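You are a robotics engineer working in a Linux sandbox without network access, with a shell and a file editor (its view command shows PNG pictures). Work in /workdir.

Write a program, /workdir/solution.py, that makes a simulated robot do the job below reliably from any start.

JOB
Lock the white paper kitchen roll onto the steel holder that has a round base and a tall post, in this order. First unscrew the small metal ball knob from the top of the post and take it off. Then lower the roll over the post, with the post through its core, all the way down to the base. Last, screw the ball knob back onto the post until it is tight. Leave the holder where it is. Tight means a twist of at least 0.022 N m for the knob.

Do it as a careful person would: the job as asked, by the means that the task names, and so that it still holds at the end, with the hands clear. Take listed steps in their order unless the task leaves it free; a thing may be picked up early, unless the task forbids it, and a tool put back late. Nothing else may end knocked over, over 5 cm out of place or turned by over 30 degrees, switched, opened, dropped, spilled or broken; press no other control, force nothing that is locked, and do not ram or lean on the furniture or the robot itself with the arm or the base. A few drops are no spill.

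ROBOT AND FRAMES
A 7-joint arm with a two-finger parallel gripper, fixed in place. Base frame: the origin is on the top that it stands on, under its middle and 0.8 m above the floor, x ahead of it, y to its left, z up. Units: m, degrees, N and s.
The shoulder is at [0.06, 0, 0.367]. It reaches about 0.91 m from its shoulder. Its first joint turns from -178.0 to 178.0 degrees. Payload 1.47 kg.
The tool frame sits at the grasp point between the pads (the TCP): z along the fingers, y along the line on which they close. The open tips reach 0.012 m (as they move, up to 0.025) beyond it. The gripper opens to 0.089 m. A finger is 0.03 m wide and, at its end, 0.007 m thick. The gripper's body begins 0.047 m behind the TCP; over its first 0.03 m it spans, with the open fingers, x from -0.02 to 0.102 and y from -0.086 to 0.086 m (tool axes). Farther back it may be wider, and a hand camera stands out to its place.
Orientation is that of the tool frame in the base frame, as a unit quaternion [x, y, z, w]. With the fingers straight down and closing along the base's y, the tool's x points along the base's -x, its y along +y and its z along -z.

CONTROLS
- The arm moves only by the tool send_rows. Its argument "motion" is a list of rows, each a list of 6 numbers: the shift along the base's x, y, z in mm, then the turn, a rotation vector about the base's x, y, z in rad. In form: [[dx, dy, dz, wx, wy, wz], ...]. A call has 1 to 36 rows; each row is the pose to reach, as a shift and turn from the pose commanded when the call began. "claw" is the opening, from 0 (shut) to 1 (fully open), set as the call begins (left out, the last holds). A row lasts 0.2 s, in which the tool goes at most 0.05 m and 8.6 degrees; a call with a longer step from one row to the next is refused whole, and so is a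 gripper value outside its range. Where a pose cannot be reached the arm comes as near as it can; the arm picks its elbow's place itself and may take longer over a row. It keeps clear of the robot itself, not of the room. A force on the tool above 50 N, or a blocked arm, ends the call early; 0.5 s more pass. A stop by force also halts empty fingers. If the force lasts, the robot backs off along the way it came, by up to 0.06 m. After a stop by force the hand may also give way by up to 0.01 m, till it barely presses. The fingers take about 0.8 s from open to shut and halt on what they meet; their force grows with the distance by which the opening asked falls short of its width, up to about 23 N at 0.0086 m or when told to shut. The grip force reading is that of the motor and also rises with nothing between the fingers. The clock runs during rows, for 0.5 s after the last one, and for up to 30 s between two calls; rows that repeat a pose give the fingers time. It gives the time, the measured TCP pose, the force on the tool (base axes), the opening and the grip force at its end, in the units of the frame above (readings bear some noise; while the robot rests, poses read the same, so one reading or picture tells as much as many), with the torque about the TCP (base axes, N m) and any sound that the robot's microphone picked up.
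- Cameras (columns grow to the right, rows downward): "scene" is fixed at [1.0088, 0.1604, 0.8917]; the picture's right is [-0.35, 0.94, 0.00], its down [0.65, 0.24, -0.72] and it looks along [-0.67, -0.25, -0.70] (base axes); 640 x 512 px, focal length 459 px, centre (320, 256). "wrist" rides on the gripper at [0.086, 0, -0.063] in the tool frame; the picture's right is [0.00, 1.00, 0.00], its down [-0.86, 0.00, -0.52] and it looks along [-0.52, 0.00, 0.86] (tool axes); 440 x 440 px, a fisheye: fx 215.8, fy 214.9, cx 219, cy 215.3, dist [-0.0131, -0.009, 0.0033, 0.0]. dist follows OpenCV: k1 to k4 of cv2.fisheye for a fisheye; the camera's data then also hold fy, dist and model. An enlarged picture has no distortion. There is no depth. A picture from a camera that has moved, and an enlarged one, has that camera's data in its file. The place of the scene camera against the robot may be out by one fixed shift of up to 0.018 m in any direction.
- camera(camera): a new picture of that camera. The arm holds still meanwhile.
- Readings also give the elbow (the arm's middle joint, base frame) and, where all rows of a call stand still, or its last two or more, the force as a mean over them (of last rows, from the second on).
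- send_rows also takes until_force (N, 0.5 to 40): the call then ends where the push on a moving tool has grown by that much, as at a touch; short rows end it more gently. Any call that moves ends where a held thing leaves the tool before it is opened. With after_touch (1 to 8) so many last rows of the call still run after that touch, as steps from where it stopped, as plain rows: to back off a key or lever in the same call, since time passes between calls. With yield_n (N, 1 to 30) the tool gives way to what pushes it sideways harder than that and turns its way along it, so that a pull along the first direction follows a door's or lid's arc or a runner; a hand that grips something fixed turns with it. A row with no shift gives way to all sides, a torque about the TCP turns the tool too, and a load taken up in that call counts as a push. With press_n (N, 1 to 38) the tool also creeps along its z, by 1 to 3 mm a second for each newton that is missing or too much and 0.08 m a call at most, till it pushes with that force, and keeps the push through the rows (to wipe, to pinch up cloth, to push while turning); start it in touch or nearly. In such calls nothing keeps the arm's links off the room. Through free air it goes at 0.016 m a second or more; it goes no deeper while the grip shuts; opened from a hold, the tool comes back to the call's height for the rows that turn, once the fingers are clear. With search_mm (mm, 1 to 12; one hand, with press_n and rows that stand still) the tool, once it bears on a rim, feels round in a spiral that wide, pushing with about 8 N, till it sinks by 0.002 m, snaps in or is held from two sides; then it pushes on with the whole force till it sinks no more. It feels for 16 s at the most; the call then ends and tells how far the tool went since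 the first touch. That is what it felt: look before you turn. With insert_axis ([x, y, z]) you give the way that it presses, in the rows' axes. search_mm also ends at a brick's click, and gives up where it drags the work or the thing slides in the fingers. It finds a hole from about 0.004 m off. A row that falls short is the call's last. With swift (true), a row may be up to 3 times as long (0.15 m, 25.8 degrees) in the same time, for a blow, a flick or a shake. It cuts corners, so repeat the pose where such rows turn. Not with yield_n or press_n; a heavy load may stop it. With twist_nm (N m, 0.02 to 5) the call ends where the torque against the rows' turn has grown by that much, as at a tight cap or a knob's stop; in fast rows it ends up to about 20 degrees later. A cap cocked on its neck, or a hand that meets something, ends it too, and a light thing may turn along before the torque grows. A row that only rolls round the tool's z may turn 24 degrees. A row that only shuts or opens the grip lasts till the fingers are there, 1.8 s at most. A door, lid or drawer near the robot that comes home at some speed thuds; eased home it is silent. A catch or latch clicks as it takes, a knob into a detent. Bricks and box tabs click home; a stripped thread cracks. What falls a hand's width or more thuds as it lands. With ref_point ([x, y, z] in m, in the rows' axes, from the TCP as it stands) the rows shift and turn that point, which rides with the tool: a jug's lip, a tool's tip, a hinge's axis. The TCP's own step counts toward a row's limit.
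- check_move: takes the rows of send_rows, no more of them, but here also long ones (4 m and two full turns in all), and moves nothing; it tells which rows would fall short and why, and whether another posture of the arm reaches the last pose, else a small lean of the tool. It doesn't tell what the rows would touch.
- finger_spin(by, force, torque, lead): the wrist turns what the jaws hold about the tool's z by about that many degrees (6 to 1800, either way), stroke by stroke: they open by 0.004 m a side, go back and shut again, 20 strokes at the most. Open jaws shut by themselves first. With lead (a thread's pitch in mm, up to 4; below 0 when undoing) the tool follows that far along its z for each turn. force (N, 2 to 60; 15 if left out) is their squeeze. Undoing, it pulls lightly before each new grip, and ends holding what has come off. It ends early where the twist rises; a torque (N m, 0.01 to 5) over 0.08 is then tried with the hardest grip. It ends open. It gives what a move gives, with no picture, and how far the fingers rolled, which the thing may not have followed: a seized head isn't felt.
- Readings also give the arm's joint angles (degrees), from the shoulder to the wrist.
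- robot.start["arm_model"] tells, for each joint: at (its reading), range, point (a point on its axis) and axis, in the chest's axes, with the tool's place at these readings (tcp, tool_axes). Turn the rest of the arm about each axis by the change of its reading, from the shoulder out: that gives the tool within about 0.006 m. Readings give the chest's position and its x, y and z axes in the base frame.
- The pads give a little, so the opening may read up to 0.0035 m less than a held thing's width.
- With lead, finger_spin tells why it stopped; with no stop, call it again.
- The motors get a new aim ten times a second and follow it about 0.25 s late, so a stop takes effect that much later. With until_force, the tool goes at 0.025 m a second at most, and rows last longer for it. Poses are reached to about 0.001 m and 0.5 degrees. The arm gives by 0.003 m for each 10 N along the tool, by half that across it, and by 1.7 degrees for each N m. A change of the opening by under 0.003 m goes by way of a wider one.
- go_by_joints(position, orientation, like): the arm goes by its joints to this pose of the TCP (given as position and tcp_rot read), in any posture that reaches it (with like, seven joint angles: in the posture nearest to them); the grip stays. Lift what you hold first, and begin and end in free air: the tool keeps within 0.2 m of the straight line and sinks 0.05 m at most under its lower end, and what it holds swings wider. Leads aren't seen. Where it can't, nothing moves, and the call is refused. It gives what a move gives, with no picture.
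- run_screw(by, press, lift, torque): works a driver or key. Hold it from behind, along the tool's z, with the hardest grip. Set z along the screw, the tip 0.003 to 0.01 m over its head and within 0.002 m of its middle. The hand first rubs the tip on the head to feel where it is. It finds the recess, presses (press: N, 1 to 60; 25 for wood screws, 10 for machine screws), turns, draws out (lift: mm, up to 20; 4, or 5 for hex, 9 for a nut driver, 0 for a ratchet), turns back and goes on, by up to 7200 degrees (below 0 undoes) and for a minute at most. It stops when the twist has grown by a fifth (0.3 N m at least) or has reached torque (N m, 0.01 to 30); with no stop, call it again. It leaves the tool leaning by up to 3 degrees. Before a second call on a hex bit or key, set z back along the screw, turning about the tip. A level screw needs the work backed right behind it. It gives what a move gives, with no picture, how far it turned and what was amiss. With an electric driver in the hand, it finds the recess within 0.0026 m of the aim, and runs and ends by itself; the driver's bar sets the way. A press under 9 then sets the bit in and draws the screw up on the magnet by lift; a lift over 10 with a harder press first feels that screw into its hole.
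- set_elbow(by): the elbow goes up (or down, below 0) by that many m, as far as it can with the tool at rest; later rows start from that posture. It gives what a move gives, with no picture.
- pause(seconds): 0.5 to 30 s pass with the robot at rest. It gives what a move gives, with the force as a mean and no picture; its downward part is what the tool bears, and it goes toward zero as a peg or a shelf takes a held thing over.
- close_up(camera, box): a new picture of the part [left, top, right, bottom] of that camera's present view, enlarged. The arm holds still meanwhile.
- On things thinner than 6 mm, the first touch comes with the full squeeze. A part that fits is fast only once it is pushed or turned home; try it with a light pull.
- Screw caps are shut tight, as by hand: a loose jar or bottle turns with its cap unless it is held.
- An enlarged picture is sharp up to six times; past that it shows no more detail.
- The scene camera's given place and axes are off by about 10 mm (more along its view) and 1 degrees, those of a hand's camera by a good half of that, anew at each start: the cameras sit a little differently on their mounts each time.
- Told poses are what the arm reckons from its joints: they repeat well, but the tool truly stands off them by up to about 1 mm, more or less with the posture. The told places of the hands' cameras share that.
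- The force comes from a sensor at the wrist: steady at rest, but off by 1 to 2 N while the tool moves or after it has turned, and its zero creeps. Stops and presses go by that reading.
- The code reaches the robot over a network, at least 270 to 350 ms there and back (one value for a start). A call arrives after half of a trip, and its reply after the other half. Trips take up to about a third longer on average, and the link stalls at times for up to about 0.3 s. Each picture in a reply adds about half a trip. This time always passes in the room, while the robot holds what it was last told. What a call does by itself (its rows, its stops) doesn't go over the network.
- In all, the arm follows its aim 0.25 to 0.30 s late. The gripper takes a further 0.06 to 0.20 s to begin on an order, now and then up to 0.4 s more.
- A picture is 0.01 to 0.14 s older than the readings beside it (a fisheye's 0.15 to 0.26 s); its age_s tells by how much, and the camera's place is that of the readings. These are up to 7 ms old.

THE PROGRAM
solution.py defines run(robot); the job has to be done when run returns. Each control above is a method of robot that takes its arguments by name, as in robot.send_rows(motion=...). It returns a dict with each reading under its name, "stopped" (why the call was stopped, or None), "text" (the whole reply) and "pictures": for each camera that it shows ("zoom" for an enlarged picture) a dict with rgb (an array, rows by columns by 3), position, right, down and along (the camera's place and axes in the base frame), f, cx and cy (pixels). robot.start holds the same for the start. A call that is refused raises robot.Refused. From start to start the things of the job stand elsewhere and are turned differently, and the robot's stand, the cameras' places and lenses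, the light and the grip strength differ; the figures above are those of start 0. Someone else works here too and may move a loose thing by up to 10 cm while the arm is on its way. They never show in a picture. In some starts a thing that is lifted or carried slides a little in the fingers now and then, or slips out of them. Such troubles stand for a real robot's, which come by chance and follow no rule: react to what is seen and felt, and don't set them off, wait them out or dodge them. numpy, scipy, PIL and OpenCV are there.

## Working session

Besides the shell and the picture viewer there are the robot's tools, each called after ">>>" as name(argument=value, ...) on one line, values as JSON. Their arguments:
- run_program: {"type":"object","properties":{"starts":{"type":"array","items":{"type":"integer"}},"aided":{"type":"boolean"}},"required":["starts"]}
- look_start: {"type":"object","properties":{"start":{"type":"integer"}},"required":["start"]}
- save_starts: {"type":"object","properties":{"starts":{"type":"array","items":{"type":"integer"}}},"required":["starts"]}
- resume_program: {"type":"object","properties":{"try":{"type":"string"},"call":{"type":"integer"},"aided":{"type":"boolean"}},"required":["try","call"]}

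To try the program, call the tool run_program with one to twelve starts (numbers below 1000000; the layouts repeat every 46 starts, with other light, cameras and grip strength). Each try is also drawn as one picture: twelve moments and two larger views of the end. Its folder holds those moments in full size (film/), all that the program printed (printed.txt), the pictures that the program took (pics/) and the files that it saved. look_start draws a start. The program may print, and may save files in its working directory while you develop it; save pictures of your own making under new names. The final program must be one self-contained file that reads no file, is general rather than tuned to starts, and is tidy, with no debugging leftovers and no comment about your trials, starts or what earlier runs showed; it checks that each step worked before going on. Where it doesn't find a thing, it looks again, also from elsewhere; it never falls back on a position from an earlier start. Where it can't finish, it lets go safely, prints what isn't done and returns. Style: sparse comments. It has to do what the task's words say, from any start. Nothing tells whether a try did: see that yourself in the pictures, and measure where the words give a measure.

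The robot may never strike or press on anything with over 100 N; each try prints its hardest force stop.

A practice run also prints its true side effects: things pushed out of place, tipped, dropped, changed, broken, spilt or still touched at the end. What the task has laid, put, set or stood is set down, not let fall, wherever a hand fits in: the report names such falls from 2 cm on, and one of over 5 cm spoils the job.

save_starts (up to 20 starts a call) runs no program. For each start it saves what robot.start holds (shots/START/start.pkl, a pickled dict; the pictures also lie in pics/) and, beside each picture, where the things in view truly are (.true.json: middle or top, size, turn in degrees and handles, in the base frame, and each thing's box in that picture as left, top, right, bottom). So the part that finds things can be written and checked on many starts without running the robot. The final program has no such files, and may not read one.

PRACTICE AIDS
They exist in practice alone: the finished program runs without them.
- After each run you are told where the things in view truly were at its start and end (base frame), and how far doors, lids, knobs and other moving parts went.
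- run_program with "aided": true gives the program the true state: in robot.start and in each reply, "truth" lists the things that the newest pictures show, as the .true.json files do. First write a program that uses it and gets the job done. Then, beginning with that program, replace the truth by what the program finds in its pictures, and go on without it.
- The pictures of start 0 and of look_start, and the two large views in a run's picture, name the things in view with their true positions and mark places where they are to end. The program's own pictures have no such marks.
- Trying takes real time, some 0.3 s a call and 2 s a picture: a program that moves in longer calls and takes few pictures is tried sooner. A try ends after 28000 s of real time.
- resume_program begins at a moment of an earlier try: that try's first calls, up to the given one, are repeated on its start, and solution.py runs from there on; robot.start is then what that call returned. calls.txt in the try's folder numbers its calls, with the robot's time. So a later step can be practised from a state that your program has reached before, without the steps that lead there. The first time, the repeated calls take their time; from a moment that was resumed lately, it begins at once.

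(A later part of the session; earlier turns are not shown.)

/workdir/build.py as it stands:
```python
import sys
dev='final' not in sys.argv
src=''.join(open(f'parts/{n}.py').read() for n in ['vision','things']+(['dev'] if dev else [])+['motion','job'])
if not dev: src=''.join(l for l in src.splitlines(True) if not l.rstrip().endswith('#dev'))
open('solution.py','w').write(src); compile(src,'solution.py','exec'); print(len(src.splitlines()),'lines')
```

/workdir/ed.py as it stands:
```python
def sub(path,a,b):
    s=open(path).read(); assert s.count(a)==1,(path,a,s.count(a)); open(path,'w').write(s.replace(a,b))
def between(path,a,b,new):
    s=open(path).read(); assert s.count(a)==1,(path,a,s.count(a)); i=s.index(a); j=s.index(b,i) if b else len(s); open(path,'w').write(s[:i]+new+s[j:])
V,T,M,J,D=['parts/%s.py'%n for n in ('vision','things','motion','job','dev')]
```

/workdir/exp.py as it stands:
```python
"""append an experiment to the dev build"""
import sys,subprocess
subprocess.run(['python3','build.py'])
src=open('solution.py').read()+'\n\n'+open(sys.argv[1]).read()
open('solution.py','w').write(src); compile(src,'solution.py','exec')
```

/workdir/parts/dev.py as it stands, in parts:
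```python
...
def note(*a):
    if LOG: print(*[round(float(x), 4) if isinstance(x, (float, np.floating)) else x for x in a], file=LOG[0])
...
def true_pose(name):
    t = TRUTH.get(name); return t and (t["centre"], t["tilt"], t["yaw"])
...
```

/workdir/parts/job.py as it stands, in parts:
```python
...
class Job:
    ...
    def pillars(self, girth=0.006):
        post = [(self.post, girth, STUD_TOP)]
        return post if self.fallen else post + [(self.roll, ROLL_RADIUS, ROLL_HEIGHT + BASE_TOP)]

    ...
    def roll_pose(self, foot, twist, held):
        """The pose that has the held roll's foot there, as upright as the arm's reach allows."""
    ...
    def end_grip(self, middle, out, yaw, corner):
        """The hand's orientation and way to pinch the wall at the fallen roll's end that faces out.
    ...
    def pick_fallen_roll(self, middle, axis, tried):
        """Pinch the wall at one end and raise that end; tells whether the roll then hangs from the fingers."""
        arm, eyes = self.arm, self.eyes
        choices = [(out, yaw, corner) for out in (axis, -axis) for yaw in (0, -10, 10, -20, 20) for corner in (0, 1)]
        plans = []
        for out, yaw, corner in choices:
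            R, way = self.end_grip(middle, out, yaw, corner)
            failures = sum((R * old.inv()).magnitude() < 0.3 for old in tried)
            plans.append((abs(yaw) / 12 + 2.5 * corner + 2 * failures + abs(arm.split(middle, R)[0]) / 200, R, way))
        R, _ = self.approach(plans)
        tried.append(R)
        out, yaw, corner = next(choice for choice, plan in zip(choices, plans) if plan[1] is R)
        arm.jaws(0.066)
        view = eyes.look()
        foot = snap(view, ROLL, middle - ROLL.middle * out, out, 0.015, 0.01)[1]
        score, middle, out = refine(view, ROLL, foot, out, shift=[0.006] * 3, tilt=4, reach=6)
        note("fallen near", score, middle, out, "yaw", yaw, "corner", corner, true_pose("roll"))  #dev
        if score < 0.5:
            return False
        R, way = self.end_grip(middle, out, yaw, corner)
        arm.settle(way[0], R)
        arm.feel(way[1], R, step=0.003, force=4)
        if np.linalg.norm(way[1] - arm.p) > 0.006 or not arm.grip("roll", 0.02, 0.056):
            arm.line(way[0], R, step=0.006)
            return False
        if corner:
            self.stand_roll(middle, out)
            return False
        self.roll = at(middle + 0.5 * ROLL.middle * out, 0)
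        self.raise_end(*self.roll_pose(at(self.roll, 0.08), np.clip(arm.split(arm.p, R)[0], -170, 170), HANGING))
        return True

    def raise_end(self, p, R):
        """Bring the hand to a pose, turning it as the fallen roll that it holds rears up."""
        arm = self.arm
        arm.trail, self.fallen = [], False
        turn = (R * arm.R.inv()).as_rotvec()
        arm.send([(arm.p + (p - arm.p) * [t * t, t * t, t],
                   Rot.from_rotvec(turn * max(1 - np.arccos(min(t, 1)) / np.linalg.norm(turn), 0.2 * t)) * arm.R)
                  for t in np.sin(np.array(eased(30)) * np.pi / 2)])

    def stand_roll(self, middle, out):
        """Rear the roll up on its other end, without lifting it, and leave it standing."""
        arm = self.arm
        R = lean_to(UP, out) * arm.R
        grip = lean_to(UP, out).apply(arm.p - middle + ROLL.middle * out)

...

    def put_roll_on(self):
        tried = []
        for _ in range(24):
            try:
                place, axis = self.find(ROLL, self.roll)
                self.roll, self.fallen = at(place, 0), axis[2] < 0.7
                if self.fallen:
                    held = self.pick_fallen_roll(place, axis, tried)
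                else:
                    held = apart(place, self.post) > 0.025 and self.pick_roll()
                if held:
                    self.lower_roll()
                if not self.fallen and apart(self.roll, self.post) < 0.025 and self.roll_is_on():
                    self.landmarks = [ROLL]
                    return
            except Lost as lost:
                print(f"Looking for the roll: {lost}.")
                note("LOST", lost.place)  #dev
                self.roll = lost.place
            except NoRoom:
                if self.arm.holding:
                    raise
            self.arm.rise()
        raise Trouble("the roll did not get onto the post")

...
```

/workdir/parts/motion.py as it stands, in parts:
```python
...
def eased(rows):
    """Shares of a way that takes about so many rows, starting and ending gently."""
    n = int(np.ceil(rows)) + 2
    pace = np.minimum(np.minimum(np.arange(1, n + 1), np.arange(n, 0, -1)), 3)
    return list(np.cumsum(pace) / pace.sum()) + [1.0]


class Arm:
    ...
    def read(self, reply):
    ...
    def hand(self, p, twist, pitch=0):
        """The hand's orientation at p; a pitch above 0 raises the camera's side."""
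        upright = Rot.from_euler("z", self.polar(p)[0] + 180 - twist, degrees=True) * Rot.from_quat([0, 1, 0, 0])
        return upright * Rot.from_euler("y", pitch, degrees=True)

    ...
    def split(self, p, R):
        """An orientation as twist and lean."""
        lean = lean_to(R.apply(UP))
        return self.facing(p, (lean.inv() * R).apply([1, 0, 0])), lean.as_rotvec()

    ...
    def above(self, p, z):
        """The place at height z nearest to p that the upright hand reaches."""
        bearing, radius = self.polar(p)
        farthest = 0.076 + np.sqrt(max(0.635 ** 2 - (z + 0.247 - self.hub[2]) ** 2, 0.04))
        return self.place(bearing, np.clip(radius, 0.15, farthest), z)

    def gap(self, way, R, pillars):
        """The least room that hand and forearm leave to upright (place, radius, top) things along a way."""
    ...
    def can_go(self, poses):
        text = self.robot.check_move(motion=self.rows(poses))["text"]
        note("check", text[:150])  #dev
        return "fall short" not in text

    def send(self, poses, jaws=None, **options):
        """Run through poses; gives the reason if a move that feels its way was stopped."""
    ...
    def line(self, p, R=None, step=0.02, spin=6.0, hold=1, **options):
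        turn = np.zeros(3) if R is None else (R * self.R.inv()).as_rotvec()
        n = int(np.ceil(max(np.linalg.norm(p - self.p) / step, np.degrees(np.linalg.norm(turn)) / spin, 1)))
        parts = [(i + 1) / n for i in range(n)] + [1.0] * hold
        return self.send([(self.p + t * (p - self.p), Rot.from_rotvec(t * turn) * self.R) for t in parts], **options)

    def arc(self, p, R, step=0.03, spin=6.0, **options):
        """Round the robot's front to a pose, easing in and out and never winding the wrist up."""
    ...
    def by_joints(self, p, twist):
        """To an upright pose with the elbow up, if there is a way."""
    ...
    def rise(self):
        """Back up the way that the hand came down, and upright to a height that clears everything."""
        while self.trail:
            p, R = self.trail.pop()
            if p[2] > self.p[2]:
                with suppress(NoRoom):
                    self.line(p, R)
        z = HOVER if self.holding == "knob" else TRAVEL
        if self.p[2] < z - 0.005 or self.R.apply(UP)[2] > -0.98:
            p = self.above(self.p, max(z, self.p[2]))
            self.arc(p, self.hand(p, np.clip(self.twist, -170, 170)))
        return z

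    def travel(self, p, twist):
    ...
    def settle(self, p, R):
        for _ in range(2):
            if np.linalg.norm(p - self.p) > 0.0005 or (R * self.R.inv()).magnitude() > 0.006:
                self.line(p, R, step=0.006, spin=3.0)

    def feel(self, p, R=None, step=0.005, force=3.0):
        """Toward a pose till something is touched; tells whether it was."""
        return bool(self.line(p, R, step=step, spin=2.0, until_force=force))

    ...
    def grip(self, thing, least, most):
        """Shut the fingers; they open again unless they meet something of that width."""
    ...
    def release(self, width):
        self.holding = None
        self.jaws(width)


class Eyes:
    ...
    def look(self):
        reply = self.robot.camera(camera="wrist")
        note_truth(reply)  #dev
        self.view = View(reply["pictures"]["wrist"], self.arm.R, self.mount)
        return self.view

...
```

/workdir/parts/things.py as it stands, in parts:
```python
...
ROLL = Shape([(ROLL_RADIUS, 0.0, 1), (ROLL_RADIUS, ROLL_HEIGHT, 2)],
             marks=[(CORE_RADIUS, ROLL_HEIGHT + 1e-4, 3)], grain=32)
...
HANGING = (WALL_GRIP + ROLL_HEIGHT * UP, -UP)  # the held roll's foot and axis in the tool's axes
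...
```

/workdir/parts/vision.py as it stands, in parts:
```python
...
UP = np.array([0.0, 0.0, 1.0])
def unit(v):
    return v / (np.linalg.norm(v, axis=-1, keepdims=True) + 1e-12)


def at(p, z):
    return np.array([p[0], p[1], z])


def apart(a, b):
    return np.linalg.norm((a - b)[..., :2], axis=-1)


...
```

```bash
cd /workdir && cat parts/vision.py parts/things.py
```

```text
from contextlib import suppress
from copy import copy
from itertools import combinations

import cv2
import numpy as np
from scipy.optimize import least_squares
from scipy.spatial.transform import Rotation as Rot

UP = np.array([0.0, 0.0, 1.0])


def unit(v):
    return v / (np.linalg.norm(v, axis=-1, keepdims=True) + 1e-12)


def at(p, z):
    return np.array([p[0], p[1], z])


def apart(a, b):
    return np.linalg.norm((a - b)[..., :2], axis=-1)


def wrap(angle):
    return (angle + 180.0) % 360.0 - 180.0


def compass(n):
    a = 2 * np.pi * np.arange(n) / n
    return np.c_[np.cos(a), np.sin(a), 0 * a]


def first(row):
    return row[0]


class Shape:
    """A round body: rows of (radius, height, part) from its foot up; part 0 is not looked for."""

    def __init__(self, profile, marks=(), grain=48):
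        rows = np.array(profile, float)
        self.r, self.z, self.part = rows[:, 0], rows[:, 1], rows[:, 2].astype(int)
        self.marks, self.grain = marks, grain
        self.middle = 0.5 * (self.z[0] + self.z[-1])
        faces = unit(np.c_[np.diff(self.z), -np.diff(self.r)])
        self.faces = np.vstack([[0, -1], faces, [0, 1]])

    def outline(self, foot, axis, eye, fine=1):
        """Points, tangents and parts of the outline that an eye sees."""
        sight = eye - foot
        high = sight @ axis
        e1 = unit(sight - high * axis + 1e-9 * np.cross(axis, [1.0, 0.3, 0.0]))
        frame = np.array([e1, np.cross(axis, e1), axis])
        far = sight @ e1
        a = (np.arange(self.grain * fine) + 0.5) * 2 * np.pi / (self.grain * fine)
        c, s = np.cos(a), np.sin(a)
        out = []

        def ring(r, z, part, keep):
            out.append(np.c_[r * c, r * s, z + 0 * c, -s, c, 0 * c, part + 0 * c][keep])

        for i, (r, z, part) in enumerate(zip(self.r, self.z, self.part)):
            lo, hi = self.faces[i], self.faces[i + 1]
            if part and lo[0] * hi[1] - lo[1] * hi[0] > 0:
                front = [n[0] * (far * c - r) + n[1] * (high - z) > 0 for n in (lo, hi)]
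                ring(r, z, part, front[0] != front[1])
            if part and i + 1 < len(self.r) and hi[0] > 0.1:
                cos = (r - hi[1] / hi[0] * (high - z)) / max(far, 1e-6)
                dr, dz = self.r[i + 1] - r, self.z[i + 1] - z
                n = int(np.clip(np.hypot(dr, dz) / r * self.grain / 8, 1, 14) * fine)
                t = (np.arange(n) + 0.5) / n
                for sin in (np.sqrt(1 - cos ** 2) * np.array([1, -1]) if abs(cos) < 1 else ()):
                    along = np.tile([dr * cos, dr * sin, dz, part], (n, 1))
                    out.append(np.c_[(r + t * dr) * cos, (r + t * dr) * sin, z + t * dz, along])
        for r, z, part in self.marks:
            if abs(high - z) > 0.3 * far:
                ring(r, z, part, slice(None))
        out = np.vstack(out)
        out = out[~self.hides(out[:, :3], np.array([far, 0, high]))]
        return foot + out[:, :3] @ frame, unit(out[:, 3:6]) @ frame, out[:, 6].astype(int)

    def hides(self, points, eye):
        ray = eye - points
        rise = np.where(np.abs(ray[:, 2:]) < 1e-6, 1e-6, ray[:, 2:])
        ends = (self.z - points[:, 2:]) / rise
        lo, hi = np.minimum(ends[:, :-1], ends[:, 1:]), np.maximum(ends[:, :-1], ends[:, 1:])
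        near = -np.sum(points[:, :2] * ray[:, :2], 1) / (np.sum(ray[:, :2] ** 2, 1) + 1e-12)
        t = np.hstack([ends, np.clip(near[:, None], lo, hi)])
        q = points[:, None] + t[..., None] * ray[:, None]
        solid = np.hstack([self.r + 0 * ends, np.interp(q[:, len(self.r):, 2], self.z, self.r)])
        return np.any((t > 1e-3) & (t < 1) & (np.hypot(q[..., 0], q[..., 1]) < solid - 2e-4), 1)


class View:
    """A picture with its camera. tool is the hand's orientation, for a camera that rides on it."""

    def __init__(self, picture, tool=Rot.identity(), mount=np.zeros(6)):
        self.pic, self.tool = picture, tool
        self.rgb = np.asarray(picture["rgb"])
        self.fisheye = picture.get("model") == "fisheye"
        self.aim(mount)
        h, w = self.rgb.shape[:2]
        self.valid = np.zeros((h, w), np.float32)
        self.valid[3:-3, 3:-3] = 1
        if self.fisheye:
            v, u = np.mgrid[:h, :w]
            self.valid *= (np.hypot(u - w / 2, v - h / 2) < 0.505 * w) & (v < 0.8 * h)
        tone = np.sqrt(self.rgb.astype(np.float32) + 10)
        tone = cv2.GaussianBlur(tone, (0, 0), 0.7 if self.fisheye else 0.9)
        self.gx = cv2.Sobel(tone, cv2.CV_32F, 1, 0, scale=1 / 8)
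        self.gy = cv2.Sobel(tone, cv2.CV_32F, 0, 1, scale=1 / 8)
        slope = np.sqrt((self.gx ** 2 + self.gy ** 2).mean(2))
        self.faint = float(np.clip(4 * np.percentile(slope[self.valid > 0], 25), 0.05, 0.16))

    def aim(self, mount):
        """mount: the camera's shift and turn, in tool axes, against what it tells."""
        self.eye = self.pic["position"] + self.tool.apply(mount[:3])
        told = np.array([self.pic[k] for k in ("right", "down", "along")], float)
        self.axes = Rot.from_rotvec(self.tool.apply(mount[3:])).apply(told)

    def squeezed(self, middle, factors):
        """This view of a soft thing that is scaled about middle by factors along the tool's axes."""
        flat = self.tool.as_matrix() @ np.diag(factors) @ self.tool.as_matrix().T
        view = copy(self)
        view.eye, view.axes = middle + np.linalg.solve(flat, self.eye - middle), self.axes @ flat
        return view

    def project(self, points):
        q = (points - self.eye) @ self.axes.T
        p = self.pic
        if self.fisheye:
            r = np.hypot(q[..., 0], q[..., 1]) + 1e-9
            t = np.minimum(np.arctan2(r, q[..., 2]), 1.5)
            k, t2 = p["dist"], t * t
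            scale = t * (1 + t2 * (k[0] + t2 * (k[1] + t2 * (k[2] + t2 * k[3])))) / r
        else:
            scale = 1 / np.maximum(q[..., 2], 1e-3)
        return np.stack([p["cx"] - 0.5 + p["f"] * q[..., 0] * scale,
                         p["cy"] - 0.5 + p.get("fy", p["f"]) * q[..., 1] * scale], -1)

    @staticmethod
    def sample(image, uv):
        return cv2.remap(image, np.atleast_2d(uv[..., 0]).astype(np.float32),
                         np.atleast_2d(uv[..., 1]).astype(np.float32), cv2.INTER_LINEAR)

    def sees(self, points):
        return self.sample(self.valid, self.project(np.atleast_2d(points)))[0] > 0.5

    def normals(self, points, tangents):
        d = unit(self.project(points + 1e-4 * tangents) - self.project(points))
        return np.c_[d[:, 1], -d[:, 0]]

    def grain(self, blur):
        """The edges' direction as a doubled angle, of length 1 where it is clear."""
        xx, yy, xy = [cv2.GaussianBlur(m.mean(2), (0, 0), blur)
                      for m in (self.gx ** 2, self.gy ** 2, self.gx * self.gy)]
        weight = self.valid / (xx + yy + self.faint ** 2)
        return np.dstack([(xx - yy) * weight, 2 * xy * weight, self.valid])

    def edges(self, uv, normals, reach):
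        """Distance along each normal to the likeliest edge, and that edge's strength (0 to 1)."""
        steps = np.arange(-int(reach) - 2, int(reach) + 3)
        line = uv[:, None] + steps[:, None] * normals[:, None]
        gx, gy = self.sample(self.gx, line), self.sample(self.gy, line)
        nx, ny = normals[:, :1, None], normals[:, 1:, None]
        across = np.sqrt(((gx * nx + gy * ny) ** 2).mean(2))
        along = np.sqrt(((gx * ny - gy * nx) ** 2).mean(2))
        left, mid, right = across[:, :-2], across[:, 1:-1], across[:, 2:]
        clean = np.maximum(mid - 2 * along[:, 1:-1], 0)
        strength = clean / (clean + self.faint) * (mid >= left) * (mid > right)
        strength = strength * self.sample(self.valid, line)[:, 1:-1]
        k = np.argmax(strength * np.exp(-0.5 * (steps[1:-1] / reach) ** 2), 1)
        i = np.arange(len(k))
        bend = np.minimum(left[i, k] - 2 * mid[i, k] + right[i, k], -1e-6)
        return steps[1:-1][k] + np.clip(0.5 * (left - right)[i, k] / bend, -0.5, 0.5), strength[i, k]


def rate(view, field, shape, foot, axis, offsets):
    """How well the outline lies along the picture's edges at each offset: 0 by chance, 1 at best."""
    points, tangents, part = shape.outline(foot, axis, view.eye)
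    if not len(points):
        return np.zeros(len(offsets))
    n = view.normals(points, tangents)
    got = view.sample(field, view.project(points + offsets[:, None]))
    agree = got[..., 0] * (n[:, 0] ** 2 - n[:, 1] ** 2) + got[..., 1] * 2 * n[:, 0] * n[:, 1]
    parts = [agree[:, part == k].sum(1) / (0.5 * got[:, part == k, 2].sum(1) + 0.5 * np.sum(part == k) + 2)
             for k in np.unique(part)]
    return 0.6 * np.mean(parts, 0) + 0.4 * np.min(parts, 0)


def search(view, shape, centre, span, step, axis=UP, blur=1.0, keep=4, gap=0.04, where=None):
    """The places around centre, at its height, whose outline fits best: (score, foot), best first."""
    field = view.grain(blur)
    cells = int(np.ceil(span / (10 * step) - 0.5))
    within = np.mgrid[-4.5:5, -4.5:5, 0:1].reshape(3, -1).T * step
    scores, feet = [], []
    for cell in np.mgrid[-cells:cells + 1, -cells:cells + 1, 0:1].reshape(3, -1).T * 10 * step:
        foot = centre + cell
        if np.linalg.norm(cell) > span + 7 * step or (where and not where(foot)):
            continue
        if view.sees(foot + np.outer([shape.z[0], shape.z[-1]], axis)).any():
            scores.append(rate(view, field, shape, foot, axis, within))
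            feet.append(foot + within)
    found = []
    if scores:
        scores, feet = np.concatenate(scores), np.vstack(feet)
        while len(found) < keep and scores.max() > 0:
            best = int(np.argmax(scores))
            found.append((float(scores[best]), feet[best]))
            scores[np.linalg.norm(feet - feet[best], axis=1) < gap] = -1
    return found


def snap(view, shape, foot, axis, span, depth):
    """The best place within span across the line of sight and depth along it: (score, foot)."""
    sight = foot + shape.middle * axis - view.eye
    far = np.linalg.norm(sight)
    side = unit(np.cross(view.axes[1], sight))
    frame = np.array([side, np.cross(unit(sight), side), unit(sight)])
    pixel = far / view.pic["f"]
    for step in (max(span / 9, pixel), pixel):
        deep = min(step * far / shape.r.max(), depth / 2) + 1e-9
        n, m = int(np.ceil(span / step)), int(round(depth / deep))
        offsets = np.mgrid[-n:n + 1, -n:n + 1, -m:m + 1].reshape(3, -1).T * [step, step, deep] @ frame
        scores = rate(view, view.grain(0.6 * step / pixel + 0.3), shape, foot, axis, offsets)
        foot, span, depth = foot + offsets[np.argmax(scores)], 1.5 * step, min(depth, 1.5 * deep)
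    return float(scores.max()), foot


def fit(views, shape, foot, axis=UP, shift=(0.01, 0.01, 0.01), tilt=0.0, reach=4.0):
    """Pull a shape's outline onto the edges nearby. Gives its foot, its axis and the share matched."""
    middle = shape.middle
    pivot = foot + middle * axis
    across = unit(np.cross(axis, np.eye(3)[np.argmin(np.abs(axis))]))
    hinges = np.array([across, np.cross(axis, across)])
    spread = np.r_[shift, np.radians([tilt, tilt])]
    x = np.zeros(5)
    for width in list(np.geomspace(reach, 1.6, 6)) + [1.6]:
        centre = pivot + x[:3] * spread[:3]
        now = Rot.from_rotvec(x[3:] * spread[3:] @ hinges).apply(axis)
        rows, gaps, weights, hits = [], [], [], []
        for view in views:
            points, tangents, _ = shape.outline(centre - middle * now, now, view.eye, fine=3)
            keep = view.sees(points) if len(points) else []
            if np.sum(keep) < 8:
                continue
            points, n = points[keep], view.normals(points[keep], tangents[keep])
            uv = view.project(points)
            gap, strength = view.edges(uv, n, width)
            moves = list(np.eye(3)) + [np.cross(h, points - centre) for h in hinges]
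            slopes = [np.sum((view.project(points + 1e-5 * m) - uv) * n, 1) / 1e-5 for m in moves]
            rows.append(np.array(slopes).T * spread)
            gaps.append(gap)
            weights.append(strength)
            hits.append((np.abs(gap) < 1.3) & (strength > 0.3))
        if not rows:
            return foot, axis, 0.0
        rows, gaps, weights = np.vstack(rows), np.concatenate(gaps), np.concatenate(weights)
        dx = np.zeros(5)
        for soft in (0.6 * width, 0.4 * width, 0.3 * width, 0.3 * width):
            w = weights / (1 + ((gaps - rows @ dx) / soft) ** 2) ** 2 * 0.3
            dx = np.linalg.solve(rows.T @ (w[:, None] * rows) + np.eye(5), rows.T @ (w * gaps) - x)
        x += dx
    now = Rot.from_rotvec(x[3:] * spread[3:] @ hinges).apply(axis)
    return pivot + x[:3] * spread[:3] - middle * now, now, float(np.concatenate(hits).mean())


def refine(view, shape, foot, axis, **how):
    """Fit a guess and rate it: (score, middle, axis)."""
    foot, axis, _ = fit([view], shape, foot, axis, **how)
    score = rate(view, view.grain(0.9), shape, foot, axis, np.zeros((1, 3)))[0]
    return float(score), foot + shape.middle * axis, axis


def ringed(view, shape, foot, axis):
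    """The share of the outline that lies on an edge, on its worst three eighths."""
    points, tangents, _ = shape.outline(foot, axis, view.eye, fine=2)
    uv = view.project(points)
    gap, strength = view.edges(uv, view.normals(points, tangents), 3)
    hits = (np.abs(gap) < max(2, 0.0008 * view.pic["f"] / np.linalg.norm(foot - view.eye))) & (strength > 0.3)
    round_it = np.argsort(np.arctan2(*(uv - uv.mean(0)).T))
    return np.sort([eighth.mean() for eighth in np.array_split(hits[round_it], 8)])[:3].mean()


def steely(view, middle):
    """1 if the patch round a point is grey and mottled like polished steel, less if only mottled, 0 if plain."""
    disc = np.mgrid[-8:9, -8:9].reshape(2, -1).T * 0.00135
    disc = disc[np.linalg.norm(disc, axis=1) < 0.011]
    rgb = view.sample(view.rgb, view.project(middle + disc @ view.axes[:2]))[0].astype(float)
    tone = rgb.mean(1) / np.percentile(view.rgb.mean(2), 95)
    colour = np.median(np.ptp(rgb, axis=1) / (rgb.max(1) + 20))
    note("steely", np.round([np.ptp(np.percentile(tone, [5, 95])), np.mean((tone > 0.35) & (tone < 0.82)), colour], 2), middle)  #dev
    if np.ptp(np.percentile(tone, [5, 95])) < 0.19:
        return 0.0
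    return 1.0 if np.mean((tone > 0.35) & (tone < 0.82)) > 0.22 and colour < 0.3 else 0.85


def slide(view, point, z):
    """Move a point along the line of sight to height z."""
    return view.eye + (point - view.eye) * (z - view.eye[2]) / (point[2] - view.eye[2])


def solve_mount(sightings, guess):
    """The hand camera's mount and the post's place from (view, seen point, true height, doubt in range)."""
    def misses(x):
        out = [x[:3] / 0.006, x[3:6] / 0.012]
        for view, seen, z, doubt in sightings:
            ray = Rot.from_rotvec(view.tool.apply(x[3:6])).apply(seen - view.eye)
            miss = view.eye + view.tool.apply(x[:3]) + ray - at(x[6:], z)
            deep = miss @ unit(ray)
            out += [(miss - deep * unit(ray)) / (0.002 * np.linalg.norm(ray)), [deep / doubt]]
        return np.concatenate(out)

    best = least_squares(misses, np.r_[np.zeros(6), guess[:2]], loss="soft_l1", x_scale=0.001)
    return best.x[:6], at(best.x[6:], 0), float(np.abs(best.fun[6:]).max())


def bare_table(views, cell=0.004):
    """The bare points of the table, and how far it is bare round each of them."""
    grid = np.mgrid[-0.4:0.95:cell, -0.8:0.8:cell, 0:1][..., 0].transpose(1, 2, 0)

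    def near(image):
        return cv2.GaussianBlur(image.astype(np.float32), (0, 0), 0.016 / cell)

    maps = []
    for view in views:
        uv = view.project(grid)
        seen = view.sample(view.valid, uv) * (uv[..., 1] < 0.57 * len(view.rgb))
        seen *= unit(view.eye - grid)[..., 2] > 0.55
        grey = cv2.GaussianBlur(view.sample(np.log(view.rgb.astype(np.float32) + 15).mean(2), uv), (0, 0), 0.8)
        maps.append((view.eye, near(seen) > 0.9, grey - near(grey)))

    # Only what lies in the table's plane looks the same from two places.
    agree, votes = np.zeros(grid.shape[:2]), np.zeros(grid.shape[:2])
    for (eye1, seen1, a), (eye2, seen2, b) in combinations(maps, 2):
        if apart(eye1, eye2) > 0.08:
            votes += seen1 & seen2
            agree += seen1 & seen2 & (near(a * b) > 0.8 * np.sqrt(near(a * a) * near(b * b)) + 0.004)
    bare = (agree >= 1) & (agree >= 0.4 * votes)
    room = cv2.distanceTransform(bare.astype(np.uint8), cv2.DIST_L2, 5) * cell
    return grid[bare], room[bare]


BASE_TOP, SEAT, STUD_TOP, THREAD_MM = 0.012, 0.263, 0.275, 1.25
ROLL_HEIGHT, ROLL_RADIUS, CORE_RADIUS = 0.225, 0.0488, 0.0197
BALL = [(0.0118, 0.0), (0.0160, 0.0102), (0.0160, 0.0197), (0.0102, 0.025)]
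STAND = [(0.072, 0.0, 1), (0.071, 0.011, 1), (0.006, 0.014, 2), (0.006, 0.262, 0)]

KNOB = Shape([(r, z, 1) for r, z in BALL])
LOOSE_KNOB = Shape([(r, z, 1) for r, z in BALL], marks=[(0.0098, 0.0251, 1), (0.0045, -1e-4, 2)])
BASE = Shape([(0.072, 0.0, 0), (0.069, BASE_TOP, 0)], marks=[(0.069, BASE_TOP + 1e-4, 1)])
STUD = Shape([(0.006, 0.245, 1), (0.006, 0.262, 1), (0.004, 0.264, 1), (0.004, STUD_TOP, 1)],
             marks=[(0.004, STUD_TOP + 1e-4, 2)])
HOLDER = Shape(STAND + [(r, z + SEAT, 3) for r, z in BALL], grain=32)
BARE_HOLDER = Shape(STAND, grain=32)
ROLL = Shape([(ROLL_RADIUS, 0.0, 1), (ROLL_RADIUS, ROLL_HEIGHT, 2)],
             marks=[(CORE_RADIUS, ROLL_HEIGHT + 1e-4, 3)], grain=32)
HELD_ROLL = Shape([(ROLL_RADIUS, 0.0, 1), (ROLL_RADIUS, 0.01, 2), (ROLL_RADIUS, ROLL_HEIGHT, 0)],
                  marks=[(ROLL_RADIUS, ROLL_HEIGHT + 1e-4, 3), (CORE_RADIUS, ROLL_HEIGHT + 1e-4, 4)])
FALLEN_ROLL = Shape([(ROLL_RADIUS, 0.0, 1), (ROLL_RADIUS, 0.001, 2), (ROLL_RADIUS, ROLL_HEIGHT, 3)], grain=32)

JAWS = 0.089
TRAVEL = 0.40
HOVER = 0.33
KNOB_GRIP = 0.0265
WALL_GRIP = np.array([0.0, 0.032, 0.003])
HANGING = (WALL_GRIP + ROLL_HEIGHT * UP, -UP)  # the held roll's foot and axis in the tool's axes
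PITCHES = (-22, 55)

# The hand as balls in the tool's axes: x, y, z, radius.
HAND = np.array([(0, side * y, z, r) for side in (1, -1) for y, z, r in
                 ((0.028, 0.008, 0.015), (0.035, -0.012, 0.016), (0.05, -0.035, 0.02),
                  (0.064, -0.062, 0.022), (0.032, -0.062, 0.022), (0.03, -0.09, 0.03))]
                + [(0, 0, -0.062, 0.022), (0.04, 0, -0.07, 0.022), (0.082, 0, -0.07, 0.025), (0, 0, -0.095, 0.036),
                   (0, 0, -0.125, 0.042), (0, 0, -0.16, 0.044), (0, 0, -0.2, 0.046), (0, 0, -0.24, 0.048)])
```

```bash
cd /workdir && for s in 2 4; do echo == $s; cat runs/038_start$s/printed.txt | cut -c1-220; grep -n -E "CASE|stand at|raised|fallen near|Traceback|NoRoom|LOST" runs/038_start$s/log.txt | cut -c1-220; done
```

```text
== 2
found [0.4224 0.0883 0.0517] [ 0.9967 -0.0798 -0.0147] ([0.424, 0.088, 0.051], 90, 85.0)
  failed [0.2819 0.1419 0.0712]
found [0.4228 0.0874 0.051 ] [-0.9964  0.0848 -0.0031] ([0.424, 0.088, 0.051], 90, 85.0)
  failed [0.4443 0.0349 0.2729]
found [0.5047 0.1077 0.051 ] [ 0.9969  0.0784 -0.0021] ([0.506, 0.108, 0.05], 90, 94.0)
  held (array([0.0044, 0.0346, 0.2299]), array([-0.0086, -0.0052, -0.9999])) 0.0304 (array([0.    , 0.0311, 0.1208]), 1) [-72.1, 43.8, 105.5, 124.6, -42.7, 75.5, 75.1]
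found [0.4685 0.0988 0.0507] [ 0.9999 -0.0095 -0.0068] ([0.47, 0.098, 0.05], 90, 146.0)
trouble the arm did not get where it was sent
trouble the arm did not get where it was sent
42:CASE 178 0
63:fallen near 0.4338 [0.4317 0.0881 0.0558] [-0.9965  0.0837  0.0024] yaw 10 corner 1 ([0.424, 0.088, 0.051], 90, 85.0)
69:CASE 178 1
102:fallen near 0.7929 [0.4231 0.0863 0.0558] [ 0.9962 -0.0867  0.0024] yaw 20 corner 1 ([0.424, 0.088, 0.051], 90, 85.0)
106:stand at [0.4729 0.082  0.    ] True
108:raised ([0.407, 0.086, 0.12], 147, 73.0)
116:CASE 178 2
125:fallen near 0.6806 [0.5048 0.1094 0.0526] [-0.9968 -0.0797 -0.0019] yaw 20 corner 0 ([0.506, 0.108, 0.05], 90, 94.0)
142:CASE 175 0
151:fallen near 0.6706 [0.469  0.0998 0.0539] [-0.9999  0.0118 -0.0091] yaw 20 corner 0 ([0.47, 0.098, 0.05], 90, 146.0)
157:Traceback (most recent call last):
172:    raise NoRoom("the arm did not get where it was sent")
173:<run_path>.NoRoom: the arm did not get where it was sent
178:Traceback (most recent call last):
186:    raise NoRoom("the arm did not get where it was sent")
187:<run_path>.NoRoom: the arm did not get where it was sent
== 4
found [0.3546 0.0524 0.051 ] [ 0.9942 -0.1058 -0.018 ] ([0.355, 0.051, 0.05], 90, 84.0)
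  failed [0.3806 0.0128 0.2758]
trouble the arm did not get where it was sent
Traceback (most recent call last):
  File "solution.py", line 1523, in run
    print("  failed",arm.p); arm.rise()
                             ~~~~~~~~^^
  File "solution.py", line 612, in rise
    self.arc(p, self.hand(p, np.clip(self.twist, -170, 170)))
    ~~~~~~~~^^^^^^^^^^^^^^^^^^^^^^^^^^^^^^^^^^^^^^^^^^^^^^^^^
  File "solution.py", line 580, in arc
    return self.send(poses, **options)
           ~~~~~~~~~^^^^^^^^^^^^^^^^^^
  File "solution.py", line 558, in send
    raise NoRoom("the arm did not get where it was sent")
<run_path>.NoRoom: the arm did not get where it was sent

During handling of the above exception, another exception occurred:

Traceback (most recent call last):
  File "solution.py", line 1529, in run
    if not held: arm.rise()
                 ~~~~~~~~^^
  File "solution.py", line 612, in rise
    self.arc(p, self.hand(p, np.clip(self.twist, -170, 170)))
    ~~~~~~~~^^^^^^^^^^^^^^^^^^^^^^^^^^^^^^^^^^^^^^^^^^^^^^^^^
  File "solution.py", line 580, in arc
    return self.send(poses, **options)
           ~~~~~~~~~^^^^^^^^^^^^^^^^^^
  File "solution.py", line 558, in send
    raise NoRoom("the arm did not get where it was sent")
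<run_path>.NoRoom: the arm did not get where it was sent
46:CASE 175 0
59:fallen near 0.7324 [0.3551 0.0511 0.0534] [ 0.9938 -0.1109  0.0031] yaw 0 corner 1 ([0.355, 0.051, 0.05], 90, 84.0)
64:stand at [0.4047 0.0456 0.    ] False
66:raised ([0.34, 0.042, 0.121], 145, 88.0)
71:Traceback (most recent call last):
82:    raise NoRoom("the arm did not get where it was sent")
83:<run_path>.NoRoom: the arm did not get where it was sent
```

```bash
cd /workdir && sed -n 100,160p runs/038_start2/log.txt | cut -c1-200; echo ======; sed -n 56,72p runs/038_start4/log.txt | cut -c1-200; ls runs/038_start4 runs/038_start4/pics | head -60
```

```text
  . 166.2 [0.5548, 0.0298, 0.0686] J [-11, 63, 12, 67, 5, 92, -159] F [0.1, -0.4, 0.2] T -0.02 op 0.0655    
  . 168.2 [0.5548, 0.0298, 0.0686] J [-11, 63, 12, 67, 5, 92, -159] F [0.06, -0.08, 0.05] T -0.01 op 0.0655    
fallen near 0.7929 [0.4231 0.0863 0.0558] [ 0.9962 -0.0867  0.0024] yaw 20 corner 1 ([0.424, 0.088, 0.051], 90, 85.0)
  . 170.0 [0.5554, 0.0281, 0.0731] J [-12, 63, 12, 67, 5, 93, -159] F [0.0, -0.1, -0.3] T -0.01 op 0.0655    
  . 173.3 [0.5283, 0.0342, 0.0615] J [-13, 59, 13, 78, 5, 86, -159] F [0.6, -0.3, -0.3] T -0.03 op 0.0655    
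  . 175.7 [0.5284, 0.0346, 0.0607] J [-12, 59, 13, 78, 5, 86, -159] F [0.21, -0.68, 0.04] T 0.11 op 0.0312    
stand at [0.4729 0.082  0.    ] True
  . 184.6 [0.4643, 0.0394, 0.2278] J [-111, 49, 95, 158, -135, 22, -68] F [-0.5, -0.2, -0.9] T 0.05 op 0.0264    
raised ([0.407, 0.086, 0.12], 147, 73.0)
  . 186.0 [0.4645, 0.0388, 0.2276] J [-111, 49, 95, 158, -136, 22, -68] F [1.1, -0.4, 2.0] T 0.0 op 0.026 stopped in row 3: the force on the tool changed by as much a   [('stand', [0.294, -0.013, 0.13
  . 188.7 [0.4644, 0.0405, 0.228] J [-111, 49, 95, 158, -135, 22, -68] F [0.36, -0.05, 0.84] T -0.01 op 0.0655    
  . 191.8 [0.4443, 0.0349, 0.2729] J [-130, 44, 112, 162, -119, 12, -77] F [0.1, 0.0, 0.2] T 0.01 op 0.0655    
  . 195.0 [0.4438, 0.0354, 0.4004] J [-113, 31, 131, 122, -23, 80, -141] F [0.2, 0.0, 0.0] T 0.0 op 0.0655    
  . 199.2 [0.473, 0.0823, 0.4002] J [34, -12, -21, 117, -5, 74, -86] F [-0.2, 0.1, 0.2] T 0.0 op 0.0655    
pick_out ROLL [0.3, 0.29, 0.28, 0.28] 0.33 [ 0.4617  0.2113 -0.0146]
fallen roll 0.7317 [0.5047 0.1077 0.051 ] [ 0.9969  0.0784 -0.0021] ([0.506, 0.108, 0.05], 90, 94.0)
CASE 178 2
approach 6 1.8123 0.0851
    (np.float64(41.248057882226135), array([-0.326 , -1.1752,  0.    ])) [0.4081 0.1426 0.0543]
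  . 203.8 [0.364, 0.1464, 0.4002] J [-2, -30, 22, 131, 11, 78, 30] F [0.0, 0.0, 0.6] T 0.0 op 0.0655    
check every row is in reach
  . 210.8 [0.364, 0.1472, 0.3994] J [25, -57, 28, 168, -58, 43, 102] F [-0.2, -0.2, 0.7] T 0.05 op 0.0655    
  . 218.8 [0.3642, 0.1466, 0.2218] J [-6, -24, 68, 168, -88, 45, 158] F [-0.1, 0.3, 0.2] T -0.02 op 0.0655    
  . 226.6 [0.3634, 0.1466, 0.0619] J [4, 56, 45, 155, -124, 110, 175] F [0.2, 0.0, 0.3] T -0.01 op 0.0655    
  . 228.7 [0.3634, 0.1466, 0.062] J [4, 56, 45, 155, -124, 110, 175] F [0.13, -0.04, 0.04] T 0.03 op 0.0655    
fallen near 0.6806 [0.5048 0.1094 0.0526] [-0.9968 -0.0797 -0.0019] yaw 20 corner 0 ([0.506, 0.108, 0.05], 90, 94.0)
  . 230.5 [0.3645, 0.1481, 0.0629] J [5, 56, 44, 155, -124, 110, 175] F [0.0, -0.1, -0.3] T 0.01 op 0.0655    
  . 231.8 [0.3644, 0.148, 0.0636] J [5, 56, 45, 155, -124, 111, 176] F [0.0, 0.0, -0.2] T 0.0 op 0.0655    
  . 235.9 [0.4083, 0.1447, 0.0555] J [1, 54, 41, 152, -130, 104, 171] F [-0.4, -0.5, -0.4] T 0.04 op 0.0655    
  . 239.1 [0.4081, 0.1425, 0.057] J [2, 54, 40, 152, -131, 105, 171] F [-1.08, -3.01, 2.24] T 0.16 op 0.0372    
  . 246.5 [0.461, 0.1363, 0.3067] J [-72, 44, 106, 125, -43, 76, 75] F [-0.1, -0.1, -1.8] T -0.02 op 0.0304    
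held roll 0.6368 [0.0044 0.0346 0.2299] [-0.0086 -0.0052 -0.9999] mid [0.0034 0.034  0.1174] true (array([0.    , 0.0311, 0.1208]), 1)
  . 249.0 [0.4566, 0.137, 0.3075] J [-74, 44, 107, 126, -43, 75, 76] F [0.2, -0.1, -1.7] T -0.01 op 0.0304    
  . 252.3 [0.6173, 0.0816, 0.3078] J [-49, 52, 84, 93, -52, 84, 35] F [0.1, 0.1, -1.5] T -0.02 op 0.0304    
  . 256.5 [0.4875, 0.0947, 0.2335] J [-89, 43, 103, 151, -97, 46, 80] F [0.0, -0.1, -1.6] T 0.01 op 0.03    
  . 258.9 [0.4878, 0.0944, 0.2166] J [-86, 42, 99, 151, -101, 45, 83] F [-0.6, -0.2, -0.4] T 0.0 op 0.03 stopped in row 8: the force on the tool changed by as much a   [('stand', [0.294, -0.013, 0.138
  . 261.4 [0.4877, 0.0943, 0.2165] J [-86, 42, 99, 151, -101, 45, 83] F [-0.14, -0.12, -0.26] T 0.0 op 0.0595    
  . 263.0 [0.4468, 0.0977, 0.2729] J [-101, 50, 120, 157, -87, 53, 74] F [0.0, -0.1, 0.1] T 0.0 op 0.0595    
  . 265.9 [0.4468, 0.0985, 0.4006] J [-82, 45, 120, 118, -38, 89, 43] F [0.1, 0.0, -0.5] T -0.01 op 0.0595    
  . 269.7 [0.5205, 0.0583, 0.4007] J [-4, -3, 11, 108, 1, 75, -91] F [0.2, 0.1, -0.4] T -0.01 op 0.0595    
pick_out ROLL [0.3, 0.3, 0.29, 0.28] 0.32 [ 0.4771 -0.0092 -0.0229]
fallen roll 0.7861 [0.4685 0.0988 0.0507] [ 0.9999 -0.0095 -0.0068] ([0.47, 0.098, 0.05], 90, 146.0)
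CASE 175 0
approach 6 1.8374 0.088
    (np.float64(49.42800451835217), array([-0.4264, -1.1376,  0.    ])) [0.3753 0.142  0.0545]
  . 274.6 [0.331, 0.15, 0.3998] J [12, -34, 12, 135, 7, 79, 42] F [0.2, -0.1, 0.0] T -0.01 op 0.0595    
check every row is in reach
  . 280.8 [0.3329, 0.1494, 0.4] J [12, -74, 52, 169, -18, 42, 80] F [-0.2, 0.0, 0.1] T 0.01 op 0.0595    
  . 289.5 [0.3312, 0.1506, 0.2218] J [2, -24, 71, 168, -70, 51, 152] F [0.1, 0.0, 0.0] T 0.0 op 0.0595    
  . 297.0 [0.3318, 0.1494, 0.0646] J [-44, -63, 129, 155, -60, 20, 176] F [-0.1, 0.2, -0.1] T -0.02 op 0.0595    
  . 299.2 [0.3317, 0.1493, 0.0646] J [-44, -63, 130, 154, -60, 21, 176] F [-0.09, 0.02, -0.08] T 0.01 op 0.0655    
fallen near 0.6706 [0.469  0.0998 0.0539] [-0.9999  0.0118 -0.0091] yaw 20 corner 0 ([0.47, 0.098, 0.05], 90, 146.0)
  . 301.0 [0.3317, 0.1493, 0.0646] J [-44, -63, 130, 154, -60, 21, 176] F [-0.1, 0.0, -0.1] T 0.0 op 0.0655    
  . 302.3 [0.3317, 0.1493, 0.0646] J [-44, -63, 130, 154, -60, 21, 176] F [-0.1, -0.1, -0.1] T 0.02 op 0.0655    
  . 306.5 [0.3759, 0.1435, 0.0564] J [-41, -82, 127, 154, -35, 3, 156] F [-1.1, -0.3, 0.8] T 0.02 op 0.066    
  . 309.9 [0.3769, 0.141, 0.0574] J [-41, -82, 128, 154, -34, 3, 157] F [-1.42, -1.81, 2.7] T -0.04 op 0.0352    
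  . 312.8 [0.3781, 0.1434, 0.0964] J [-44, -71, 117, 156, -60, 6, 168] F [-0.2, 0.2, -0.8] T 0.09 op 0.034   ["row 5 (row 5: the arm would meet the robot's body; short by 0.012 m and 1.0 degrees)"] 
Traceback (most recent call last):
  File "solution.py", line 1521, in run
    held=job.pick_fallen_roll(place,axis,tried) if job.fallen else job.pick_roll()
         ~~~~~~~~~~~~~~~~~~~~^^^^^^^^^^^^^^^^^^
======
  . 105.1 [0.5011, 0.0008, 0.2194] J [-3, 41, 2, 80, 2, 105, -175] F [0.1, 0.2, 0.5] T 0.03 op 0.0599    
  . 112.5 [0.5007, 0.0011, 0.0659] J [-9, 57, 11, 80, -4, 90, -172] F [-0.2, -0.2, -0.3] T -0.02 op 0.0599    
  . 114.9 [0.5006, 0.0011, 0.066] J [-9, 57, 11, 80, -4, 90, -172] F [-0.13, -0.05, -0.3] T -0.01 op 0.0659    
fallen near 0.7324 [0.3551 0.0511 0.0534] [ 0.9938 -0.1109  0.0031] yaw 0 corner 1 ([0.355, 0.051, 0.05], 90, 84.0)
  . 116.9 [0.5015, -0.0018, 0.0706] J [-10, 55, 11, 82, -4, 88, -172] F [-0.3, -0.1, 0.1] T -0.02 op 0.0659    
  . 118.2 [0.5012, -0.0017, 0.0705] J [-10, 55, 11, 82, -4, 88, -172] F [-0.6, 0.0, -0.1] T -0.01 op 0.0659    
  . 121.5 [0.4727, 0.0018, 0.0591] J [-11, 52, 11, 91, -4, 82, -172] F [0.6, -0.2, 0.0] T -0.02 op 0.0659    
  . 124.3 [0.4724, 0.0021, 0.0589] J [-11, 51, 11, 92, -4, 82, -172] F [0.52, -0.06, -0.15] T -0.09 op 0.0278    
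stand at [0.4047 0.0456 0.    ] False
  . 133.0 [0.3959, 0.011, 0.2397] J [-152, 40, 138, 173, -115, 20, -83] F [2.1, 2.3, -1.3] T -0.24 op 0.0248    
raised ([0.34, 0.042, 0.121], 145, 88.0)
  . 134.6 [0.3965, 0.0106, 0.2396] J [-152, 40, 138, 173, -115, 20, -83] F [0.5, 0.1, 0.5] T -0.02 op 0.0248 stopped in row 4: the force on the tool changed by as much a   [('stand', [0.231, -0.045, 0
  . 137.3 [0.3956, 0.0103, 0.2396] J [-152, 41, 137, 173, -116, 20, -82] F [0.32, 0.17, 0.18] T -0.02 op 0.0655    
  . 140.4 [0.3806, 0.0128, 0.2758] J [-172, 52, 157, 181, -79, 12, -115] F [0.0, 0.1, -0.3] T -0.01 op 0.0655   ["row 9 (row 9: the arm would meet the robot's body; short by 0.005 m and 0.0 degrees)"]
  . 141.5 [0.3807, 0.0126, 0.2758] J [-173, 52, 157, 181, -79, 12, -115] F [0.1, 0.1, -0.1] T 0.0 op 0.0655   ["row 1 (row 1: the arm would meet the robot's body; short by 0.005 m and 2.0 degrees)"] 
Traceback (most recent call last):
  File "solution.py", line 1523, in run
runs/038_start4:
calls.txt
film
film.png
log.txt
pics
printed.txt
solution.py

runs/038_start4/pics:
000_scene.json
000_scene.png
000_wrist.json
000_wrist.png
002_scene.json
002_scene.png
005_wrist.json
005_wrist.png
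008_wrist.json
008_wrist.png
009_zoom.json
009_zoom.png
010_zoom.json
010_zoom.png
012_wrist.json
012_wrist.png
013_zoom.json
013_zoom.png
015_zoom.json
015_zoom.png
017_wrist.json
017_wrist.png
018_zoom.json
018_zoom.png
019_zoom.json
019_zoom.png
020_scene.json
020_scene.png
024_wrist.json
024_wrist.png
027_wrist.json
027_wrist.png
030_wrist.json
030_wrist.png
033_wrist.json
033_wrist.png
035_wrist.json
035_wrist.png
054_wrist.json
054_wrist.png
067_wrist.json
067_wrist.png
```

```bash
cd /workdir && cp -r parts old/parts_038 && cat > /tmp/e1.py <<'EOF'
from ed import *
src=open(J).read()
a=src.index("        R, way = self.end_grip(middle, out, yaw, corner)\n        arm.settle(way[0], R)")
b=src.index("    def put_roll_on(self):")
new='''        R, way = self.end_grip(middle, out, yaw, corner)
        arm.settle(way[0], R)
        arm.feel(way[1], R, step=0.003, force=4)
        self.roll = at(middle + 0.5 * ROLL.middle * out, 0)
        poses = self.rearing(middle, out) if corner else self.hoisting()
        if np.linalg.norm(way[1] - arm.p) > 0.006 or not (arm.can_go(poses) and arm.grip("roll", 0.02, 0.056)):
            arm.line(way[0], R, step=0.006)
            return False
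        held = (R.inv().apply(middle - ROLL.middle * out - arm.p), R.inv().apply(out))
        arm.trail, self.fallen = [], False
        arm.send(poses)
        if corner:
            self.stand_roll(held, [at(middle + along * out, 0) for along in (0.05, 0.09, 0, 0.13, -0.05, -0.1)])
        return not corner

    def hoisting(self):
        """Poses that lift the fallen roll by its end, the hand turning with it, till it hangs."""
        arm = self.arm
        p, R = self.roll_pose(at(self.roll, 0.08), np.clip(arm.split(arm.p, arm.R)[0], -170, 170), HANGING)
        turn = (R * arm.R.inv()).as_rotvec()
        return [(arm.p + (p - arm.p) * [t * t, t * t, t],
                 Rot.from_rotvec(turn * max(1 - np.arccos(min(t, 1)) / np.linalg.norm(turn), 0.2 * t)) * arm.R)
                for t in np.sin(np.array(eased(30)) * np.pi / 2)]

    def rearing(self, middle, out):
        """Poses that rear the fallen roll up on its other end, then lift it just clear of the table."""
        arm = self.arm
        rim = at(middle - ROLL.middle * out, 0)
        turns = [Rot.from_rotvec(t * np.radians(55) * unit(np.cross(out, UP))) for t in eased(20)]
        poses = [(rim + turn.apply(arm.p - rim), turn * arm.R) for turn in turns]
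        p, R = poses[-1]
        return poses + [(p + t * (0.25 - p[2]) * UP, R) for t in eased(5)]

    def stand_roll(self, held, spots):
        """Stand the roll on the first of these spots where the hand has room, and let go."""
        arm = self.arm
        twist = np.copysign(90, arm.twist)

        def faults(spot):
            p, R = self.roll_pose(spot, twist, held)
            return ((R.apply(held[1])[2] < 0.99) + (apart(spot, self.post) < 0.13)
                    + (arm.gap([p, p + 0.05 * UP], R, self.pillars()[:1]) < 0.01))

        self.roll = min(spots, key=faults)
        note("stand at", self.roll, faults(self.roll), true_pose("roll"))  #dev
        arm.arc(*self.roll_pose(at(self.roll, 0.025), twist, held), step=0.01, spin=3.5)
        self.eyes.look(); note("raised", true_pose("roll"))  #dev
        arm.feel(arm.p - 0.035 * UP, step=0.0015)
        arm.release(0.066)
        arm.line(arm.p + 0.05 * unit(UP - arm.R.apply(UP)), step=0.005)

'''
open(J,'w').write(src[:a]+new+src[b:])
sub(M,'''            p = self.above(self.p, max(z, self.p[2]))
            self.arc(p, self.hand(p, np.clip(self.twist, -170, 170)))
        return z
''','''            p, twist = self.above(self.p, max(z, self.p[2])), np.clip(self.twist, -170, 170)
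            try:
                self.arc(p, self.hand(p, twist))
            except NoRoom:
                if not any(self.by_joints(at(p, height), turn) for height in (p[2], 0.5) for turn in (twist, 0)):
                    raise
        return z
''')
EOF
python3 /tmp/e1.py; sed -i 's#print("  failed",arm.p); arm.rise()#print("  not held",arm.p); arm.rise()#' ex/fall.py; python3 exp.py ex/fall.py
```

```text
1513 lines
```

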